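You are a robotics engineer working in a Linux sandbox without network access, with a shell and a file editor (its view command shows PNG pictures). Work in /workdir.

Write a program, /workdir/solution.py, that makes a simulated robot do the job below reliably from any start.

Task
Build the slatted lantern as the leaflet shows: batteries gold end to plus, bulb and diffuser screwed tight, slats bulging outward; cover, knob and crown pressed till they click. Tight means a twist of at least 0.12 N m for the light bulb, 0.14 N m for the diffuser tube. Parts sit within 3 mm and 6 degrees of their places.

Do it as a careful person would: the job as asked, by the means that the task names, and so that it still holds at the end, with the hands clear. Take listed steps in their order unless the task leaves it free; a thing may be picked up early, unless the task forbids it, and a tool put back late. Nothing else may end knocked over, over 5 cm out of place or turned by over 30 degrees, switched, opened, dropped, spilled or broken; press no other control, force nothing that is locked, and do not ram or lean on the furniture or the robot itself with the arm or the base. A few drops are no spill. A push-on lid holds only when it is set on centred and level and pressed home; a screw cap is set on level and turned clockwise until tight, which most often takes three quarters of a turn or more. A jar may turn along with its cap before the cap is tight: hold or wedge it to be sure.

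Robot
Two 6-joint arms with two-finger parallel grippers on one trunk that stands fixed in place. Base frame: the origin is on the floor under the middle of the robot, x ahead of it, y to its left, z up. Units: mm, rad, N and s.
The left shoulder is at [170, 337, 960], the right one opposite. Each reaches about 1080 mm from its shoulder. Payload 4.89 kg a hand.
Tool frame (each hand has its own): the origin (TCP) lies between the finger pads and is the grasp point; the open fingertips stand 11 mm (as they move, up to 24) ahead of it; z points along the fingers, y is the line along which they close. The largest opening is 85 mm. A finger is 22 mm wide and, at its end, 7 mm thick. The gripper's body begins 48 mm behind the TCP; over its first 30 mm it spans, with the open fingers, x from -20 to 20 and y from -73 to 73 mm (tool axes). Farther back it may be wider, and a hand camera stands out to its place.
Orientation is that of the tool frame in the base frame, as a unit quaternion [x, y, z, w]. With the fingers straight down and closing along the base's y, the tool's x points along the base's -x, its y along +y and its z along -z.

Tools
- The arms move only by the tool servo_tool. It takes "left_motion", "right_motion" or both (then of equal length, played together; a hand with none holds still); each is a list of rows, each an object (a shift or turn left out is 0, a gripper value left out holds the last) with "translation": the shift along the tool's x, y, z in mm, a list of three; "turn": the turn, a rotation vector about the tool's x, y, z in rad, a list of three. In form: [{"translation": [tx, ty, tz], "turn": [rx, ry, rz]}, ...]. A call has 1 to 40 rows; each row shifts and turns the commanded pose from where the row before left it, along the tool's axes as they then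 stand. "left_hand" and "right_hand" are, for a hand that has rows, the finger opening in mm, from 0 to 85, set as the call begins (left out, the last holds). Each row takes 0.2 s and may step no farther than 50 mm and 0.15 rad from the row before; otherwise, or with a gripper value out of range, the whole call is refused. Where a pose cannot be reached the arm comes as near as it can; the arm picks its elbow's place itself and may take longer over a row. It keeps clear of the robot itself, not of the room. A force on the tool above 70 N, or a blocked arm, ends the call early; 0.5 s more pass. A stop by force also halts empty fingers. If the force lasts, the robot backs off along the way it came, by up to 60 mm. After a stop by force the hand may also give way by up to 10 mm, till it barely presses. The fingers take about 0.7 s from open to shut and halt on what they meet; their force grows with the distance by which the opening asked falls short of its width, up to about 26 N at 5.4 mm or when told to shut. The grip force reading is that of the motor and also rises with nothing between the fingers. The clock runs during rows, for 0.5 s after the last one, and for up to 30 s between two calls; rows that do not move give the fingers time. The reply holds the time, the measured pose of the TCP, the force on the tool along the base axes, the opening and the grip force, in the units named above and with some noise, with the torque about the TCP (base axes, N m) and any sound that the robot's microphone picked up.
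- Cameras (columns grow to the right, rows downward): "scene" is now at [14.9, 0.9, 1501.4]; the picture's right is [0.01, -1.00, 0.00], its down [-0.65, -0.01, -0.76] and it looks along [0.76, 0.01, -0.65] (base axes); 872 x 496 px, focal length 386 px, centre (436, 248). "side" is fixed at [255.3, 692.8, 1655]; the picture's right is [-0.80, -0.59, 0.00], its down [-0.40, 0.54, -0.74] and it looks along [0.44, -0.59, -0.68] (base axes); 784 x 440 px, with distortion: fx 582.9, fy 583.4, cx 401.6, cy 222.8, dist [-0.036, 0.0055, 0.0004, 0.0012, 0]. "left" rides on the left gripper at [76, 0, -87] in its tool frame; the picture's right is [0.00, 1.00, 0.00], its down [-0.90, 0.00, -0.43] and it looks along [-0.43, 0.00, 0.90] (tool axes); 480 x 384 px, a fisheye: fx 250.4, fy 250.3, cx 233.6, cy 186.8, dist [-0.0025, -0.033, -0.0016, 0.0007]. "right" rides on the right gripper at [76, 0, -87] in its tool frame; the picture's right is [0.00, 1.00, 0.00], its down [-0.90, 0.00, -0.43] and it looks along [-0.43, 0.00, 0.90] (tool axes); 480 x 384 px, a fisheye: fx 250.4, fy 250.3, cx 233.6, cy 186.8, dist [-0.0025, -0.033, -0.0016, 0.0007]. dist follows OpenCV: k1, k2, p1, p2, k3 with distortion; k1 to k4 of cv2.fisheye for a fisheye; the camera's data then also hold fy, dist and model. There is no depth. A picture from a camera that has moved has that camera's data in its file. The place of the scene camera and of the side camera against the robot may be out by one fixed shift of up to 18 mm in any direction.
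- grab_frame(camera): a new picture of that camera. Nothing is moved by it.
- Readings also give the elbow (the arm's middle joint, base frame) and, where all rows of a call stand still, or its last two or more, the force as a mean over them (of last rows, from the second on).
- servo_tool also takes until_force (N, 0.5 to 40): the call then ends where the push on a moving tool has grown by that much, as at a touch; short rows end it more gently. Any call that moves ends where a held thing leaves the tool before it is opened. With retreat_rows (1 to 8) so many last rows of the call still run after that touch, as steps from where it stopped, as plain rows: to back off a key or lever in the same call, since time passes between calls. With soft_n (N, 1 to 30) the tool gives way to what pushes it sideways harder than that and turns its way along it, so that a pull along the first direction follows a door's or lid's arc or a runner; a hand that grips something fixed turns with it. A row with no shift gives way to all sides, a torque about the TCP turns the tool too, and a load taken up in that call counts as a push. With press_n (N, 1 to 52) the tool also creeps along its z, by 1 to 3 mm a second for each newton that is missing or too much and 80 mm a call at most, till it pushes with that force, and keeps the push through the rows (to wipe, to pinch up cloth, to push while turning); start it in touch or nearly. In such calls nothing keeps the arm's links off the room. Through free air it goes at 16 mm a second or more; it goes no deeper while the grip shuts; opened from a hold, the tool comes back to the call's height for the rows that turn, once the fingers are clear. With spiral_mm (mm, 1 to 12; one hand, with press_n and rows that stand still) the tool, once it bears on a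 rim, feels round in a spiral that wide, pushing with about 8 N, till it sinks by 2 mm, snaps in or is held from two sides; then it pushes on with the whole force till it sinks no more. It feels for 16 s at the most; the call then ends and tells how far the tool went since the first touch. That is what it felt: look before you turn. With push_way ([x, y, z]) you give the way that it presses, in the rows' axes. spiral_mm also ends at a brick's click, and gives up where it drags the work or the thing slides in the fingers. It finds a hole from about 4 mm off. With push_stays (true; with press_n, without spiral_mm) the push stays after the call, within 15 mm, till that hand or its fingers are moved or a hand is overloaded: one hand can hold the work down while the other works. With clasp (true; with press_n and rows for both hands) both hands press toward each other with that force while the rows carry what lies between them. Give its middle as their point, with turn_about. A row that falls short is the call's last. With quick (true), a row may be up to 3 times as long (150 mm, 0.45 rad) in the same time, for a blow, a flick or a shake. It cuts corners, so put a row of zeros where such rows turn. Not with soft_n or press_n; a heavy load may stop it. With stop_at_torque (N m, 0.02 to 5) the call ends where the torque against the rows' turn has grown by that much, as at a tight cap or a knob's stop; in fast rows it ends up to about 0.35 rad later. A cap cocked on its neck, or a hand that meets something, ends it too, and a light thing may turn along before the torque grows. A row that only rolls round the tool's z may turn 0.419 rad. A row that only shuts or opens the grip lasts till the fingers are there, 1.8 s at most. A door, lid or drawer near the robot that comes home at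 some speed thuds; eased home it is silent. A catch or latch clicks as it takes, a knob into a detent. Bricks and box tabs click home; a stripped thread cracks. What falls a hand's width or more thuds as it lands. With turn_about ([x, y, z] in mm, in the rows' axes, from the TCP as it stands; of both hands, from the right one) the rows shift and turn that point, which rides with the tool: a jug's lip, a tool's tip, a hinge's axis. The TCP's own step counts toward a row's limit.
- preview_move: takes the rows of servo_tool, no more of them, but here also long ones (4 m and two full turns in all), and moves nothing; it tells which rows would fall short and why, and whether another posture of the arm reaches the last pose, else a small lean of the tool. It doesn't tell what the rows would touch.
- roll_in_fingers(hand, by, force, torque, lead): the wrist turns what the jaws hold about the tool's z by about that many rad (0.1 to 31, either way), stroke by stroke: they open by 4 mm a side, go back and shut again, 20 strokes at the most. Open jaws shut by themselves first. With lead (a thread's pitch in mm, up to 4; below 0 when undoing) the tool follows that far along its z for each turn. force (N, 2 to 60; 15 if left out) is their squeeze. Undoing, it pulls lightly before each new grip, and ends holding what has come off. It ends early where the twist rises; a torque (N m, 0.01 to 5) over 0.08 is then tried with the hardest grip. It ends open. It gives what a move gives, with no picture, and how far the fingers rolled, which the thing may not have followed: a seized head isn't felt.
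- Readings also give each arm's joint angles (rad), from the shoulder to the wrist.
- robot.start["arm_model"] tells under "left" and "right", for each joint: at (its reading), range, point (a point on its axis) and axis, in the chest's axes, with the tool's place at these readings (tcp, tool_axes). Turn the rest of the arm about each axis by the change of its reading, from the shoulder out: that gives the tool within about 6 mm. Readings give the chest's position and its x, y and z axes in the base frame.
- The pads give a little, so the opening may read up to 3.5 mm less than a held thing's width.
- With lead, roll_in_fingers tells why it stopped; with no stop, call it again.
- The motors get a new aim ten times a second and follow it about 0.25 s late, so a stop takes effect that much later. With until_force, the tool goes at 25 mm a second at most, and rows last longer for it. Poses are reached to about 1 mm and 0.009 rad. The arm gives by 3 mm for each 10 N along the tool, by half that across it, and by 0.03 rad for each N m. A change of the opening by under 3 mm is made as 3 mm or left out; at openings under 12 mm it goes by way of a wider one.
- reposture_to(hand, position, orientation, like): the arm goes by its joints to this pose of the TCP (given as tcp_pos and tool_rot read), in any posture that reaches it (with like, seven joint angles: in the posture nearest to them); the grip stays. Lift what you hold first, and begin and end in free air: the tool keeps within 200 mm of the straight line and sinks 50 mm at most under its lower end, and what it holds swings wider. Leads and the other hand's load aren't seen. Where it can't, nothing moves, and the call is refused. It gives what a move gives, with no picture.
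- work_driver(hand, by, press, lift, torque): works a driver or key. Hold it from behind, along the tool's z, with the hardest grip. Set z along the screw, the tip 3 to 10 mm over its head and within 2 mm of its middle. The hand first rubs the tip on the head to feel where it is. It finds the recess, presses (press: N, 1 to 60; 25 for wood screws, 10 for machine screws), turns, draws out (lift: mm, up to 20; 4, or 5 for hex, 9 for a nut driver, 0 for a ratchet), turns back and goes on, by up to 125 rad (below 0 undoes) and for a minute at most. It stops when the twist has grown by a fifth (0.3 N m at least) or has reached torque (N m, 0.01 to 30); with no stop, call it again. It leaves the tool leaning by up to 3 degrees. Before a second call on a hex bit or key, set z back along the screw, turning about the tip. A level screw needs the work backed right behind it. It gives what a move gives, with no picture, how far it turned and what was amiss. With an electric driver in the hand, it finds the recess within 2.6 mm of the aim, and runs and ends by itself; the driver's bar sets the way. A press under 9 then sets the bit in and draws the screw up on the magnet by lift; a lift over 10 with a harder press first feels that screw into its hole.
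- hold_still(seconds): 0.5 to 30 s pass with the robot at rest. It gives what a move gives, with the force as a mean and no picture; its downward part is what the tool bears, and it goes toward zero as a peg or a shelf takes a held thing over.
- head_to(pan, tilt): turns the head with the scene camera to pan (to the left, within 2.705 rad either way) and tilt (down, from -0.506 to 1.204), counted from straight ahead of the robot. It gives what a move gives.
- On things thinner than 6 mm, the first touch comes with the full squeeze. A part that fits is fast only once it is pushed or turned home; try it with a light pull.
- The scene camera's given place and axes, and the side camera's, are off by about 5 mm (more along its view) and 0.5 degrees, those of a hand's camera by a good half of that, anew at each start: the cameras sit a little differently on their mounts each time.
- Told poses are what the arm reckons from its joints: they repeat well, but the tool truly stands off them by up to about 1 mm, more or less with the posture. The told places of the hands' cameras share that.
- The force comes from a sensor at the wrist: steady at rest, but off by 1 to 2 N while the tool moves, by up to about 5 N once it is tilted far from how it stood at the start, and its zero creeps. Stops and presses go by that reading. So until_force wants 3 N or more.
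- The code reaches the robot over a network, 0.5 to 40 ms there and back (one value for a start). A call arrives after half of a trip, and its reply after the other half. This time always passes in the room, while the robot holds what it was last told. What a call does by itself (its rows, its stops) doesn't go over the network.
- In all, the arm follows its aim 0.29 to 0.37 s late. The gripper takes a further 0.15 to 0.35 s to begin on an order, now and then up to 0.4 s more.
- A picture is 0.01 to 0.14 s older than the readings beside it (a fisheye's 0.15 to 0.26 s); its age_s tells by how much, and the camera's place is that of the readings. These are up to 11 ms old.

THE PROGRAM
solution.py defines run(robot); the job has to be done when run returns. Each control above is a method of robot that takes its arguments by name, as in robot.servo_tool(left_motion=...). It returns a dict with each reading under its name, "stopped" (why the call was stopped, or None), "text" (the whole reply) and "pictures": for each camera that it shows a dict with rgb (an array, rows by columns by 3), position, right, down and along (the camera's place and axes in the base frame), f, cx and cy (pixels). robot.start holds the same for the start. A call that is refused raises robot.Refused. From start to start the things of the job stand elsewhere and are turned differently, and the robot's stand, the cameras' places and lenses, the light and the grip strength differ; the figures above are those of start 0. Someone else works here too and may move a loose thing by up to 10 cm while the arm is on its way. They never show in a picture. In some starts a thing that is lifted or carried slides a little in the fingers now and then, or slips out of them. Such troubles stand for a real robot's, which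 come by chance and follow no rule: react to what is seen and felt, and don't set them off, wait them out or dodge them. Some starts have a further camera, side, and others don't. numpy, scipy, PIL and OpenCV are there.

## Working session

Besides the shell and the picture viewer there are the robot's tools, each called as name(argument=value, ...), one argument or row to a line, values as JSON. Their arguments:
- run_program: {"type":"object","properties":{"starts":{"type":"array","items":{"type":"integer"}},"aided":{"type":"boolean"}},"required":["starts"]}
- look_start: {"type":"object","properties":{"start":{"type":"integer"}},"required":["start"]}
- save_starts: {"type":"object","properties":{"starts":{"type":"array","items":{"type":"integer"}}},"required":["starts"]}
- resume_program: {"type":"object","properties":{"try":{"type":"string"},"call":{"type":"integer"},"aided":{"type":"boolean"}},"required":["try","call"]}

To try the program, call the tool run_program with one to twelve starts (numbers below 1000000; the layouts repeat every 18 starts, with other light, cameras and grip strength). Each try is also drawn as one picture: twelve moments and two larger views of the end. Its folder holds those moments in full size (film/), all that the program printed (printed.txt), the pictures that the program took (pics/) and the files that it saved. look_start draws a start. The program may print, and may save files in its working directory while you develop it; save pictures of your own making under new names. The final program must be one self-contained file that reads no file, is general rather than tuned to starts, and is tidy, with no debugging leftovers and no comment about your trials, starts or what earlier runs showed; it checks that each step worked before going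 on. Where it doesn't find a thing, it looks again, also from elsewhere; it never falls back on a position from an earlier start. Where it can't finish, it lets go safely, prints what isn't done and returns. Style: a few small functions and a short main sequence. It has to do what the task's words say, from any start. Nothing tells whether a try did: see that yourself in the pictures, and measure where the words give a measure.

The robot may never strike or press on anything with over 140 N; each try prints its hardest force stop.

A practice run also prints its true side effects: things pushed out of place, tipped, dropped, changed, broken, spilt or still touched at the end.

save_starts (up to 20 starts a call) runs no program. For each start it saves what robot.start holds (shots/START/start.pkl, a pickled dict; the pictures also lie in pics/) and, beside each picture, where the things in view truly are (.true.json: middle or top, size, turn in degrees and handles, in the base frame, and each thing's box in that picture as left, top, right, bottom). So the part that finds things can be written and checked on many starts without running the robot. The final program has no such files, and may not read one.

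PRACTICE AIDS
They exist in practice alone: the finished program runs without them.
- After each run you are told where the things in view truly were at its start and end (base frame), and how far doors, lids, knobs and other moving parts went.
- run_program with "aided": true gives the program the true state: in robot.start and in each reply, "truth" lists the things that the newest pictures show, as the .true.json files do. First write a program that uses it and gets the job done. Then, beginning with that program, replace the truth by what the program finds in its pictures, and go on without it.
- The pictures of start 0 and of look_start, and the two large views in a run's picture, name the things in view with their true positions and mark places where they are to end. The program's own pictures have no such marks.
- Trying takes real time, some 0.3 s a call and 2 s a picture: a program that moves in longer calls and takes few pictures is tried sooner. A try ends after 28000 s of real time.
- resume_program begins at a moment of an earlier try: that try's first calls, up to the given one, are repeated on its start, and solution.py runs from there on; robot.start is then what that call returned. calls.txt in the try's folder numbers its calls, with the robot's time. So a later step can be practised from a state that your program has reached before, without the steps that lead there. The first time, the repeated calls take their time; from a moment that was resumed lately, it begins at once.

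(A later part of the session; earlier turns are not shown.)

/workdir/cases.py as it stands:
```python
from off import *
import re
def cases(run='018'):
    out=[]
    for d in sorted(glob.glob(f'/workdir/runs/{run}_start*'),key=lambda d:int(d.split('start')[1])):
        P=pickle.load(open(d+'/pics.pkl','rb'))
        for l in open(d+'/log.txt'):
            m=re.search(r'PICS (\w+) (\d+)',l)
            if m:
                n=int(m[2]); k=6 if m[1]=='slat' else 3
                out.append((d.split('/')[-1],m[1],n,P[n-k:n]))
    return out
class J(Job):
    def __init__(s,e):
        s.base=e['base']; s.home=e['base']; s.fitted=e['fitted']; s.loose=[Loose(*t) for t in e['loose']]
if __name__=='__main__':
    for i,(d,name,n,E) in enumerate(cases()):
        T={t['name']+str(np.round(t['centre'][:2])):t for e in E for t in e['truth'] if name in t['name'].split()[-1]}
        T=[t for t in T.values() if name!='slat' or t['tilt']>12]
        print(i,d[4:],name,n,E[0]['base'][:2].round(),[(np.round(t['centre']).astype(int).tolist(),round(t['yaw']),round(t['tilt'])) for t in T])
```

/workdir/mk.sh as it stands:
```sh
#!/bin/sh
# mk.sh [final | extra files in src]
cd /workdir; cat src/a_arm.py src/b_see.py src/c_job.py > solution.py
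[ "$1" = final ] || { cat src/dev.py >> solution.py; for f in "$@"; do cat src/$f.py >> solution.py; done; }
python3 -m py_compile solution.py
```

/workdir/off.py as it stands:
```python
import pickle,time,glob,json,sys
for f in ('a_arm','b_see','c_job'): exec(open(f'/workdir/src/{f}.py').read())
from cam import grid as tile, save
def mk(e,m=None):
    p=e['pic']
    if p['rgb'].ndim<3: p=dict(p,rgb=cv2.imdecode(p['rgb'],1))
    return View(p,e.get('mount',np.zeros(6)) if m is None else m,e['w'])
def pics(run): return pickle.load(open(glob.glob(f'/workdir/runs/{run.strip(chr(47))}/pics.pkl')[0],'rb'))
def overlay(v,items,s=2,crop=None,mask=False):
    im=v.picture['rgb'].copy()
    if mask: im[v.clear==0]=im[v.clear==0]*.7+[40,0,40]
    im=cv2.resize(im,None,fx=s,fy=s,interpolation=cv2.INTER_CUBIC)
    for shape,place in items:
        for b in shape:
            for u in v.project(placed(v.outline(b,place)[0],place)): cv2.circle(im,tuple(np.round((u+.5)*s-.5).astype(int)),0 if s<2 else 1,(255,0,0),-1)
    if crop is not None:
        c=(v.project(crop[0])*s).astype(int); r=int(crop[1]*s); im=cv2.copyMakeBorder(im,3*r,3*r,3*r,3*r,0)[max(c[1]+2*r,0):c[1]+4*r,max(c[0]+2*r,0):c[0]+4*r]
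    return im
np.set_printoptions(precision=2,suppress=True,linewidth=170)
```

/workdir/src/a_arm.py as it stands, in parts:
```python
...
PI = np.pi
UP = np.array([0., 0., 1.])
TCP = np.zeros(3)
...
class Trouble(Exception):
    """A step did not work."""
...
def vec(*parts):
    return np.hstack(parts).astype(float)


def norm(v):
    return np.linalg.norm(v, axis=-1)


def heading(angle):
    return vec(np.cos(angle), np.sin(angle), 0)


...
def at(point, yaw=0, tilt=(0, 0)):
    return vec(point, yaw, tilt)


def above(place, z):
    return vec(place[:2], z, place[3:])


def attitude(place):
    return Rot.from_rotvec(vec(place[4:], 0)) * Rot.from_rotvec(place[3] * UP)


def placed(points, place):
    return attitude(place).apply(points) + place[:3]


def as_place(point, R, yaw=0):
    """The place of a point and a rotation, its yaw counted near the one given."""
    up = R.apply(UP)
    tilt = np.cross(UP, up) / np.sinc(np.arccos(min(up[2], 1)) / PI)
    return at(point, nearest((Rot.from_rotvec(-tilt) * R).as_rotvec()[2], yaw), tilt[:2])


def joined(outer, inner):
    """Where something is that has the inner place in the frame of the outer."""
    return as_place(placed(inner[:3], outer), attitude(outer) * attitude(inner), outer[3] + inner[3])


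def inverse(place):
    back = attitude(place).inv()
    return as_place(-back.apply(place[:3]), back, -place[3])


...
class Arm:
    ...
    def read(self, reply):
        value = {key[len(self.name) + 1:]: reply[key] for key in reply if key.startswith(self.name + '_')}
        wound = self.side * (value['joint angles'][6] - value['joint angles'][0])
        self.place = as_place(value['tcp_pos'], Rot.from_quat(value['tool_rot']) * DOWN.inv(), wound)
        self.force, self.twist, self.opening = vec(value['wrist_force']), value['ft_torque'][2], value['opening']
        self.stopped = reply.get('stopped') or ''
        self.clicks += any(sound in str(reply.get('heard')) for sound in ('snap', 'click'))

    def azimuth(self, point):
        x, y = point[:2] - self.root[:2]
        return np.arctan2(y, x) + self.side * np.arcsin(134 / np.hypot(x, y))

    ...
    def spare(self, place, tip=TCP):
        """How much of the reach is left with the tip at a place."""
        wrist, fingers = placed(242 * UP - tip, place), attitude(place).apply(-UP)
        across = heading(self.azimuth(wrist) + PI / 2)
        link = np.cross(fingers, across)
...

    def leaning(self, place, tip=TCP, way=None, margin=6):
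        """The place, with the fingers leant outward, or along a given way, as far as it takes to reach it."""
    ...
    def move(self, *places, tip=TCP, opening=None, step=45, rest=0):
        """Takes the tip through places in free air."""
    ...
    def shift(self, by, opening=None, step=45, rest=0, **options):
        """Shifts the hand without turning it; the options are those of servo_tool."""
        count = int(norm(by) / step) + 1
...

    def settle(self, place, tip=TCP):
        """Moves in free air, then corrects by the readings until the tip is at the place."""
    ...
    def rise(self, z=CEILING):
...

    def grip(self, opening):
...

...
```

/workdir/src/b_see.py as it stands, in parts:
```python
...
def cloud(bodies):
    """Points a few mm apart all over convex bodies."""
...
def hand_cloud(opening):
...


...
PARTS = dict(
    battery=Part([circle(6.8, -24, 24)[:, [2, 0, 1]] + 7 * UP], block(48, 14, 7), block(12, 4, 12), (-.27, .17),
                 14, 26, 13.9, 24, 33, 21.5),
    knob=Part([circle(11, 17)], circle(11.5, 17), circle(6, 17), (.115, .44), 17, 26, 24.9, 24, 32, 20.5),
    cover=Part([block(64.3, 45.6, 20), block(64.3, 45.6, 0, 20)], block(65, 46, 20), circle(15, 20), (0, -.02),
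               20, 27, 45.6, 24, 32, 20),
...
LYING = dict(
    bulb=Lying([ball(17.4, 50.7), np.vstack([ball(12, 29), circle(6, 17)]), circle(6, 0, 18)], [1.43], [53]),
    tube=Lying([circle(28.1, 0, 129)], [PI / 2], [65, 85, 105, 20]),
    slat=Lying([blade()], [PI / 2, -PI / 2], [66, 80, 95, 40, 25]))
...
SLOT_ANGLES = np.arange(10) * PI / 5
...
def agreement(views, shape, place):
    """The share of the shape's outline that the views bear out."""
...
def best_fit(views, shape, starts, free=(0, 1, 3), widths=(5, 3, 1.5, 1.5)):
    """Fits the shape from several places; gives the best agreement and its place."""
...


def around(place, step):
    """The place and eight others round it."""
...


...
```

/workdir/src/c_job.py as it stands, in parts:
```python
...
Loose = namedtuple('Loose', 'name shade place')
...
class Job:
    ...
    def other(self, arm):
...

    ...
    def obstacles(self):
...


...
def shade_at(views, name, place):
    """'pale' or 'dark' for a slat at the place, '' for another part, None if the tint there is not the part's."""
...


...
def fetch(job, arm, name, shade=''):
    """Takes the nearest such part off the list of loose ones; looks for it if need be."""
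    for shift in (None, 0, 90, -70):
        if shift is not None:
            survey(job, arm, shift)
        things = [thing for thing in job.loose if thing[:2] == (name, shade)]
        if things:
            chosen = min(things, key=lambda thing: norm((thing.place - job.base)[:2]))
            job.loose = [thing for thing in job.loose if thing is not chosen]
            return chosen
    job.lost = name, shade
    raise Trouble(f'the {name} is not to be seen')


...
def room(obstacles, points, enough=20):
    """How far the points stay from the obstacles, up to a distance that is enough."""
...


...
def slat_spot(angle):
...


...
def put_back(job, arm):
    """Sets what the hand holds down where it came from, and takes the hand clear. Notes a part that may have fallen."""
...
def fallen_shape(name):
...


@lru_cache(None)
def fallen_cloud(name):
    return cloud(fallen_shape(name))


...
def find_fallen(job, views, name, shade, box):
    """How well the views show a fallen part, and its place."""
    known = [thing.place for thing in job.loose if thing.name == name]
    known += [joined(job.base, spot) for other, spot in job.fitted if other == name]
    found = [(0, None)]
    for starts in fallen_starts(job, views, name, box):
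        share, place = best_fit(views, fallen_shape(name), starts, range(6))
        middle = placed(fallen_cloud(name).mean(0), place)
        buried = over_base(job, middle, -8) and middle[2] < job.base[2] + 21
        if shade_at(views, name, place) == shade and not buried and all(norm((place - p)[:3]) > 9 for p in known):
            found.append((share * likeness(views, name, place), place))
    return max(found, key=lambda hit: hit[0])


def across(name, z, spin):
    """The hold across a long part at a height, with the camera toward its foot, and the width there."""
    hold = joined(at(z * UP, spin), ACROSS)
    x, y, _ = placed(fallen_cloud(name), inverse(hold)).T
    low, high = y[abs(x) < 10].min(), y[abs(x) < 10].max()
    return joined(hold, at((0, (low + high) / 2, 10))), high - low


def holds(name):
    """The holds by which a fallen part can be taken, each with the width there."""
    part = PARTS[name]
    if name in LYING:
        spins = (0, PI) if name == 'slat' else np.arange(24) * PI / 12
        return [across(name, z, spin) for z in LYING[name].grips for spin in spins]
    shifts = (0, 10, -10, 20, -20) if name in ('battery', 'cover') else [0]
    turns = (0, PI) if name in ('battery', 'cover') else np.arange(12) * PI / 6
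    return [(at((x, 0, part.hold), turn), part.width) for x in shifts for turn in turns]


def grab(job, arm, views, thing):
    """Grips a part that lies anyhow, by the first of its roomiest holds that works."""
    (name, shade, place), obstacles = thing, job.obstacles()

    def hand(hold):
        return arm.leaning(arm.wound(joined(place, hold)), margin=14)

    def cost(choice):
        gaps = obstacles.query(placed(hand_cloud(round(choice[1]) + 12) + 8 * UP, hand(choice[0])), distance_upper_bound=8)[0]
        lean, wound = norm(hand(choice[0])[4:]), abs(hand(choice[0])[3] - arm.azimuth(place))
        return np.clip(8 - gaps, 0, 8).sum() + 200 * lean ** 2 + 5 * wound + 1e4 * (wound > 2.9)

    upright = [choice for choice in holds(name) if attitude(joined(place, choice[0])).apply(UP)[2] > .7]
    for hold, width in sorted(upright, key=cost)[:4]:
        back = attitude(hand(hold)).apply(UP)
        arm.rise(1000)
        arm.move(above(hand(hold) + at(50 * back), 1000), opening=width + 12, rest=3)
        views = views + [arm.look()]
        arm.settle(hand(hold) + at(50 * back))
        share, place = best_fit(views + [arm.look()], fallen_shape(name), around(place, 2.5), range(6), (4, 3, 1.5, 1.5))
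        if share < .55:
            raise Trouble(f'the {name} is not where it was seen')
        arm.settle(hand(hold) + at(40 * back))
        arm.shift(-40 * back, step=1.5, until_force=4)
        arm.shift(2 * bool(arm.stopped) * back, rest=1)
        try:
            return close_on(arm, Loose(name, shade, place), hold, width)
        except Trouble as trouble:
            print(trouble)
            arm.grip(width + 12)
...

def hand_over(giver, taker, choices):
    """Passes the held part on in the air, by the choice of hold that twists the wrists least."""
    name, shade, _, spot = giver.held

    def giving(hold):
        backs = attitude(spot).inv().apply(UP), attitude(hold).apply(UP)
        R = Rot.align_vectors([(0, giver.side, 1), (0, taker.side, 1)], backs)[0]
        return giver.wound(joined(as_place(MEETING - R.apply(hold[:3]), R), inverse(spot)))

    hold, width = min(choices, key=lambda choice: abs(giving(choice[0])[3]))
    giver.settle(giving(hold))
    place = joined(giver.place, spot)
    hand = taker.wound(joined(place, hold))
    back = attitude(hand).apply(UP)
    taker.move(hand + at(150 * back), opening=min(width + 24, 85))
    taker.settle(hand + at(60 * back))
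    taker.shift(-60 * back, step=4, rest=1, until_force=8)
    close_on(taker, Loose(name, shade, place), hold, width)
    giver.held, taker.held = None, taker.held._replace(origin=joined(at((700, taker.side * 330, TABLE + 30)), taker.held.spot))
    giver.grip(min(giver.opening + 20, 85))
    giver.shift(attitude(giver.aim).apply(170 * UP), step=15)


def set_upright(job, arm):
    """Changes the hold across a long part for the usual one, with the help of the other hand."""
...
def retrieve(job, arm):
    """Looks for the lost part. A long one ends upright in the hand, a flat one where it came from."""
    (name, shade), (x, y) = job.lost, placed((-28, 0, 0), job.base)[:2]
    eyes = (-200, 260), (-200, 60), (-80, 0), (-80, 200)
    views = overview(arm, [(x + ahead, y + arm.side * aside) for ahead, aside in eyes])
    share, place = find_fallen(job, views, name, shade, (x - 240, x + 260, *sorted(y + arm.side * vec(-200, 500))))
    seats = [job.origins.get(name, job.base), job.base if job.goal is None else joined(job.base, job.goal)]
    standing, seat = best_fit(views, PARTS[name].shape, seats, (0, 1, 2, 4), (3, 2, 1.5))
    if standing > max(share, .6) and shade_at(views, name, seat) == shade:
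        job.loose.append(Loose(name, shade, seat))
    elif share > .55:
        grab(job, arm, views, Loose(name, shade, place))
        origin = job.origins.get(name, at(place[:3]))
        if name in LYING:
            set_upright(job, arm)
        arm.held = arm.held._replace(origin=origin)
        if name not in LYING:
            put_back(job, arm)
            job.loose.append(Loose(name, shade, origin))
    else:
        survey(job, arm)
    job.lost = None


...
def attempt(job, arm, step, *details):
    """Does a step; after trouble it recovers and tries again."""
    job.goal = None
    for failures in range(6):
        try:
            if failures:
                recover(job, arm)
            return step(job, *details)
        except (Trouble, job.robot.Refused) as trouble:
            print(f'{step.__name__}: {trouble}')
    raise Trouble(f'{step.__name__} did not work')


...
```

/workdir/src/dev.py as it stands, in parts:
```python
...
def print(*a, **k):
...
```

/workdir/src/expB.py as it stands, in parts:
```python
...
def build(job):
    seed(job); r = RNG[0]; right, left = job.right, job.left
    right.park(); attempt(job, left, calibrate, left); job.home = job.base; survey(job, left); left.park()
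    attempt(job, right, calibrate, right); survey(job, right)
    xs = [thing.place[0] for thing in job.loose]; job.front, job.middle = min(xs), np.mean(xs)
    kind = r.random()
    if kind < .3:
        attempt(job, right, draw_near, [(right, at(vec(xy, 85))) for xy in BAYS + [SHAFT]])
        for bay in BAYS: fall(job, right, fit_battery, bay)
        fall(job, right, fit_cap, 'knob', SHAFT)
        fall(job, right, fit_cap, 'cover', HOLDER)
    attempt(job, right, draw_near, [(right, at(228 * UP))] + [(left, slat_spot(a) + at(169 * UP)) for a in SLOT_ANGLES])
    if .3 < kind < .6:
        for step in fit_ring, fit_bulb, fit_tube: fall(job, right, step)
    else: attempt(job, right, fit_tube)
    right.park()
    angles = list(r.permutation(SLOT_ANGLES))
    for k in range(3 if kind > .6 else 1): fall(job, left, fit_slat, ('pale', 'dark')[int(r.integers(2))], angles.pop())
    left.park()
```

View /workdir/v/a.png

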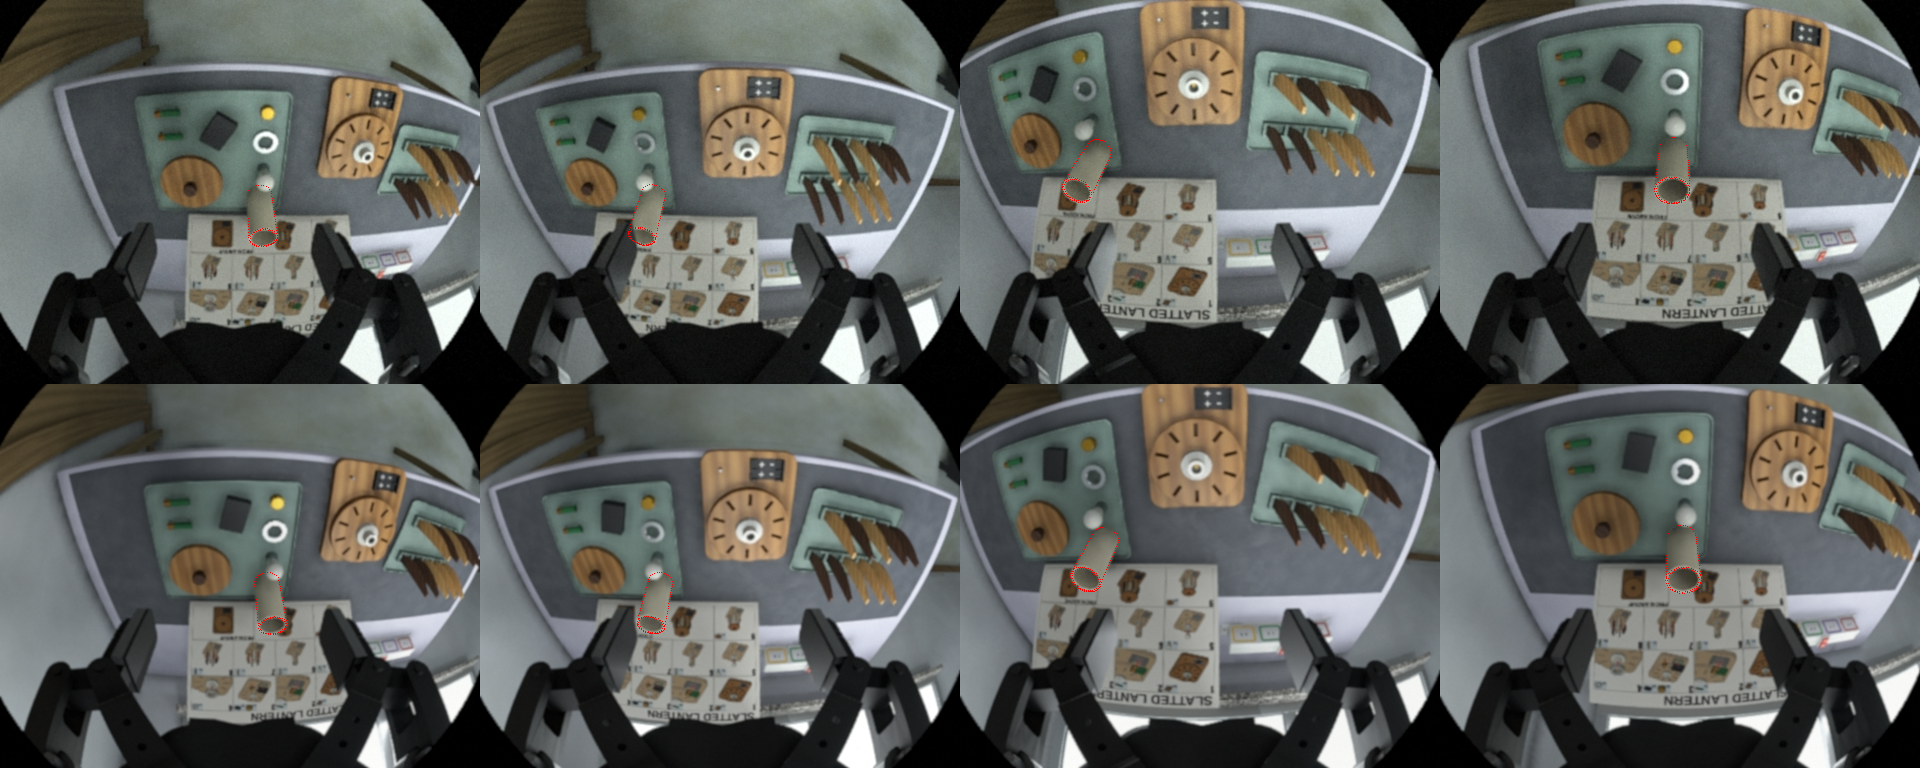

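```bash
cd /workdir && cat > t18.py <<'E'
from cases import *
C=cases()
for i in (5,11,16,20,33,43,48,56):
    d,name,n,E=C[i]; job=J(E[0]); V=[mk(E[k]) for k in (0,1,4,5)]
    first=[Loose(*t) for t in pics(d)[14]['loose'] if t[0]=='slat']
    f=lambda s:round(best_fit(V,PARTS['slat'].shape,[s],(0,1,2,4),(3,2,1.5))[0],2)
    gone=[t for t in first if all(norm((t.place-u.place)[:2])>8 for u in job.loose)]
    used=[s for n,s in job.fitted if n=='slat']
    print(i,'rack full',sorted(f(t.place) for t in job.loose if t.name=='slat')[:3],'rack empty',[f(t.place) for t in gone],'slot full',[f(joined(job.base,s)) for s in used],'slot empty max',max(f(joined(job.base,slat_spot(a))) for a in SLOT_ANGLES if all(norm(slat_spot(a)-s)>1 for s in used)))
E
python3 t18.py | sed 's/np.float64//g; s/[()]//g'
```

```text
5 rack full [0.53, 0.58, 0.58] rack empty [0.47, 0.26] slot full [] slot empty max 0.34
11 rack full [0.8, 0.82, 0.83] rack empty [0.48, 0.28] slot full [] slot empty max 0.37
16 rack full [0.68, 0.8, 0.83] rack empty [0.34, 0.35, 0.28] slot full [0.78] slot empty max 0.36
20 rack full [0.8, 0.8, 0.82] rack empty [0.42, 0.57, 0.32] slot full [0.56] slot empty max 0.43
33 rack full [0.76, 0.82, 0.83] rack empty [0.35, 0.42, 0.33] slot full [0.79] slot empty max 0.33
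43 rack full [0.79, 0.85, 0.85] rack empty [0.31, 0.37, 0.31, 0.56, 0.43, 0.27, 0.28, 0.3, 0.37] slot full [0.92, 0.8] slot empty max 0.4
48 rack full [0.8, 0.8, 0.84] rack empty [0.33, 0.29] slot full [] slot empty max 0.45
56 rack full [0.75, 0.76, 0.83] rack empty [0.38, 0.39, 0.34, 0.88] slot full [0.87, 0.82] slot empty max 0.45
```

```bash
cd /workdir && python3 - <<'E'
p='/workdir/src/c_job.py'; s=open(p).read()
s=s.replace('''@lru_cache(None)
def fallen_cloud(name):
    return cloud(fallen_shape(name))
''','''def fit_fallen(views, name, starts):
    """Fits a part in any attitude; a round one is kept from rolling about its axis."""
    share, place = best_fit(views, fallen_shape(name), starts, range(6))
    if name in ('cover', 'slat'):
        return share, place
    pivot, axis, R = 7 * UP, heading(0) if name == 'battery' else UP, attitude(starts[0])
    R = Rot.align_vectors(attitude(place).apply(axis), R.apply(axis))[0] * R
    return share, as_place(placed(pivot, place) - R.apply(pivot), R)
''')
s=s.replace("share, place = best_fit(views, fallen_shape(name), starts, range(6))\n        middle = placed(fallen_cloud(name).mean(0), place)","share, place = fit_fallen(views, name, starts)\n        middle = placed(np.vstack(fallen_shape(name)).mean(0), place)")
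s=s.replace("def across(","@lru_cache(None)\ndef across(").replace("placed(fallen_cloud(name), inverse(hold))","placed(cloud(LYING[name].shape), inverse(hold))")
a=s.index('def holds'); b=s.index('def hand_over')
s=s[:a]+'''def holds(name):
    """The holds by which a fallen part can be taken, each with the width there."""
    part = PARTS[name]
    if name in LYING:
        return [across(name, z, spin) for z in LYING[name].grips for spin in ((0, PI) if name == 'slat' else (0, .3, -.3))]
    if len(part.plan) > 4:
        return [(at(part.hold * UP, turn), part.width) for turn in np.arange(12) * PI / 6]
    return [(joined(at(TCP, turn + quarter), at((x, 0, part.hold))), width)
            for quarter, width, shifts in ((0, part.width, (0, 10, -10, 20, -20)), (PI / 2, np.ptp(part.plan[:, 0]), (0, 6, -6)))
            for x in shifts for turn in (0, PI)]


def grab(job, arm, views, thing):
    """Grips a part that lies anyhow, by the first of its roomiest holds that works."""
    (name, shade, place), obstacles = thing, job.obstacles()

    def hand(hold):
        return arm.leaning(arm.wound(joined(place, hold)), margin=14)

    def worth(choice):
        goal, points = hand(choice[0]), hand_cloud(round(choice[1]) + 10)
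        wound = abs(goal[3] - arm.azimuth(goal))
        return room(obstacles, placed(points + 6 * UP, goal), 8) - 8 * norm(goal[4:]) ** 2 - .1 * wound - 9 * (wound > 2.9)

    upright = [choice for choice in holds(name) if attitude(joined(place, choice[0])).apply(UP)[2] > .7]
    for hold, width in sorted(upright, key=worth, reverse=True)[:6]:
        back = attitude(hand(hold)).apply(UP)
        arm.rise(1000)
        arm.move(above(hand(hold) + at(50 * back), 1000), opening=width + 10, rest=3)
        views = views[-3:] + [arm.look()]
        arm.settle(hand(hold) + at(50 * back))
        views.append(arm.look())
        share, place = fit_fallen(views, name, around(place, 2.5))
        if agreement(views[-2:], fallen_shape(name), place) < .5:
            raise Trouble(f'the {name} is not where it was seen')
        arm.settle(hand(hold) + at(40 * back))
        arm.shift(-40 * back, step=1.5, until_force=4)
        arm.shift(2 * bool(arm.stopped) * back, rest=1)
        try:
            return close_on(arm, Loose(name, shade, place), hold, width)
        except Trouble as trouble:
            print(trouble)
            arm.grip(width + 10)
            arm.shift(40 * back, step=8)
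    raise Trouble(f'the fallen {name} cannot be gripped')


'''+s[b:]
s=s.replace("""    if standing > max(share, .6) and shade_at(views, name, seat) == shade:
        job.loose.append""","""    job.goal = None
    if standing > max(share - .15, .5) and shade_at(views, name, seat) == shade:
        job.loose.append""")
s=s.replace("elif share > .55:","elif share > .58:")
open(p,'w').write(s)
p='/workdir/src/expB.py'; s=open(p).read()
s=s.replace("    else: attempt(job, right, fit_tube)","    else:\n        attempt(job, right, fit_ring); attempt(job, right, fit_tube)")
s=s.replace("kind = r.random()","kind = {0: .1, 1: .1, 2: .5, 3: .9, 4: .5, 5: .9}[int(job.robot.start['right_tcp_pos'][0] * 10 + job.robot.start['pictures']['left']['rgb'].sum()) % 6]")
open(p,'w').write(s)
E
cat > t19.py <<'E'
# mock-robot smoke test of the recovery: kinematics only, pictures from the drop experiment
from cases import *
import sys
C=cases()
class Fake(Arm):
    def __init__(s,name,E):
        s.name,s.side,s.root=name,(1 if name=='left' else -1),vec(60,420 if name=='left' else -420,960)
        s.held=None; s.aim=s.place=at((450,s.side*450,1050)); s.opening=85; s.stopped=''; s.E=E; s.k=0; s.n=0; s.clicks=0
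    def servo(s,rows,opening=None,**o):
        for r in rows:
            assert norm(r[:3])<50 and norm(attitude(r).as_rotvec())<.15
            s.aim=joined(s.aim,r); s.n+=1
            assert s.spare(s.aim)>0,(s.aim,s.spare(s.aim))
        s.place=s.aim
        if opening is not None: assert 0<=opening<=85; s.opening=opening
    def look(s):
        s.k+=1; return mk(s.E[(s.k-1)%len(s.E)])
_c=close_on
def close_on(arm,thing,hold,width):
    arm.grip=lambda o:setattr(arm,'opening',width); print('   close',arm.name,hold[:3].round(),round(width),'hand',arm.place.round(2)); _c(arm,thing,hold,width); del arm.grip
for i in map(int,sys.argv[1:]):
    d,name,n,E=C[i]; job=J(E[0]); E=[E[k] for k in ((0,1,4,5) if name=='slat' else (0,1,2,1))]
    job.left,job.right=Fake('left',E),Fake('right',E); arm=job.left if name=='slat' else job.right
    job.lost=(name,'' if name!='slat' else 'dark' if C[i-1][1]=='slat' else 'pale'); job.goal=None; job.origins={name:at((780,arm.side*300,744))}; job.middle=800
    print(i,name); t0=time.time()
    try: retrieve(job,arm)
    except Trouble as t: print('  !!',t)
    print('  ->',arm.held and arm.held.spot.round(2),arm.place.round(1),arm.n,job.other(arm).n,round(time.time()-t0))
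E
export OMP_NUM_THREADS=1; (python3 t19.py 0 7 8 24 > o1.txt 2>&1 &  python3 t19.py 5 42 25 26 > o2.txt 2>&1; wait); cat o1.txt o2.txt
```

```text
0 battery
the fingers did not close on the battery
the fingers did not close on the battery
the fingers did not close on the battery
the fingers did not close on the battery
the fingers did not close on the battery
the fingers did not close on the battery
  !! the fallen battery cannot be gripped
  -> None [764.9  30.3 831.    3.2  -0.3  -0.1] 428 0 15
7 knob
the fingers did not close on the knob
the fingers did not close on the knob
the fingers did not close on the knob
the fingers did not close on the knob
the fingers did not close on the knob
the fingers did not close on the knob
  !! the fallen knob cannot be gripped
  -> None [ 655.5 -168.7  804.5    1.6    0.1   -0.2] 417 0 25
8 cover
the fingers did not close on the cover
the fingers did not close on the cover
the fingers did not close on the cover
the fingers did not close on the cover
the fingers did not close on the cover
the fingers did not close on the cover
  !! the fallen cover cannot be gripped
  -> None [ 675.2 -156.6  817.6    1.3    0.6   -0.1] 368 0 15
24 ring
the fingers did not close on the ring
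the fingers did not close on the ring
the fingers did not close on the ring
the fingers did not close on the ring
the fingers did not close on the ring
the fingers did not close on the ring
  !! the fallen ring cannot be gripped
  -> None [ 795.9 -188.5  807.9    1.     0.    -0. ] 459 0 13
5 slat
the fingers did not close on the slat
the fingers did not close on the slat
the fingers did not close on the slat
the fingers did not close on the slat
the fingers did not close on the slat
  !! the fallen slat cannot be gripped
  -> None [893.4 191.1 809.8  -1.3   0.1   0.2] 317 0 18
42 slat
the fingers did not close on the slat
the fingers did not close on the slat
the fingers did not close on the slat
the fingers did not close on the slat
the fingers did not close on the slat
  !! the fallen slat cannot be gripped
  -> None [929.9 142.6 794.6  -1.1  -0.1   0. ] 315 0 15
25 bulb
  -> None [ 777.9 -188.5 1104.5    0.     0.    -0.3] 32 0 13
26 tube
the fingers did not close on the tube
the fingers did not close on the tube
the fingers did not close on the tube
the fingers did not close on the tube
the fingers did not close on the tube
the fingers did not close on the tube
  !! the fallen tube cannot be gripped
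  -> None [937.7 -96.1 827.   -1.6  -0.1  -0.2] 365 0 17
```

```bash
cd /workdir && python3 - <<'E'
p='/workdir/src/c_job.py'; s=open(p).read()
a=s.index("    seats = [job.origins"); b=s.index("        job.loose.append(Loose(name, shade, seat))")
s=s[:a]+'''    seats = [job.origins[name]] + ([] if job.goal is None else [joined(job.base, job.goal)])
    standing, seat = best_fit(views, PARTS[name].shape, seats, (0, 1, 2, 4), (3, 2, 1.5))
    job.goal = None
    if standing > max(share - .15, .5) and shade_at(views, name, seat) == shade:
'''+s[b:]
s=s.replace("""        origin = job.origins.get(name, at(place[:3]))
        if name in LYING:
            set_upright(job, arm)
        arm.held = arm.held._replace(origin=origin)
        if name not in LYING:
            put_back(job, arm)
            job.loose.append(Loose(name, shade, origin))
""","""        if name in LYING:
            set_upright(job, arm)
        arm.held = arm.held._replace(origin=job.origins[name])
        if name not in LYING:
            put_back(job, arm)
            job.loose.append(Loose(name, shade, job.origins[name]))
""")
s=s.replace("""    job.lost = name, shade
    raise""","""    job.lost = (name, shade) if name in job.origins else None
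    raise""")
open(p,'w').write(s)
E
sed -i 's/^for i in map/import off; off.close_on=close_on\nfor i in map/' t19.py
export OMP_NUM_THREADS=1; (python3 t19.py 0 7 8 24 > o1.txt 2>&1 &  python3 t19.py 5 42 25 26 > o2.txt 2>&1; wait); cat o1.txt o2.txt
```

```text
0 battery
   close right [ 0.  6. 26.] 48 hand [755.01  17.17 792.67   0.08  -0.3   -0.05]
  -> None [ 780.  -294.   965.    -1.6    0.    -0. ] 178 0 15
7 knob
   close right [ 0.  0. 26.] 25 hand [ 663.3  -165.29  765.64    0.      0.06   -0.19]
  -> None [ 780. -300.  965.   -0.    0.    0.] 146 0 15
8 cover
   close right [ 0.  6. 27.] 65 hand [ 683.46 -135.9   783.94   -0.31    0.59   -0.07]
  -> None [ 780.  -294.   965.     1.6   -0.     0. ] 170 0 12
24 ring
   close right [ 0.  0. 24.] 47 hand [ 795.83 -187.71  768.     -0.      0.02    0.  ]
  -> None [ 780. -300.  965.    0.   -0.    0.] 143 0 12
5 slat
   close left [-10.  10.  80.] 31 hand [896.2  141.09 763.64  -1.33   0.07   0.09]
   close right [-10.   0.  35.] 5 hand [ 640.      0.   1070.     -0.05    0.79    0.  ]
   close left [  0.   0. 129.] 5 hand [ 640.     -0.   1070.      1.57   -0.79   -0.  ]
  -> [  -0.    0. -129.    0.    0.    0.] [ 640.    -0.  1070.     1.6    0.    -0. ] 179 71 19
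42 slat
   close left [-10.  10.  40.] 30 hand [934.7  125.66 754.38  -1.12  -0.08  -0.02]
   close right [-10.   0.  85.] 5 hand [ 640.      0.   1070.     -0.12    0.79   -0.  ]
   close left [  0.   0. 129.] 5 hand [ 640.     -0.   1070.      1.57   -0.79   -0.  ]
  -> [  -0.    0. -129.    0.    0.   -0.] [ 640.    -0.  1070.     1.6    0.     0. ] 178 72 14
25 bulb
   close right [-0. 10. 53.] 35 hand [ 854.56 -107.86  768.98    0.71    0.06   -0.11]
   close left [10.  0.  8.] 12 hand [ 640.     -0.   1070.      0.     -0.79    0.  ]
   close right [ 0.  0. 48.] 34 hand [ 640.     -0.   1070.      1.57    0.79   -0.  ]
  -> [  0.   0. -48.  -0.   0.   0.] [ 640.     0.  1070.     1.6   -0.     0. ] 173 72 14
26 tube
   close right [  3.  10. 105.] 56 hand [ 947.61 -139.87  793.01   -1.6    -0.07   -0.12]
   close left [10. -3. 60.] 56 hand [ 640.      0.   1070.     -0.08   -0.79   -0.  ]
   close right [  0.   0. 110.] 56 hand [ 640.      0.   1070.      1.57    0.79    0.  ]
  -> [   0.     0.  -110.     0.3    0.    -0. ] [ 640.    -0.  1070.     1.6   -0.    -0. ] 180 70 16
```

```bash
cd /workdir && ./mk.sh drop expB
```

```text
(no output)
```

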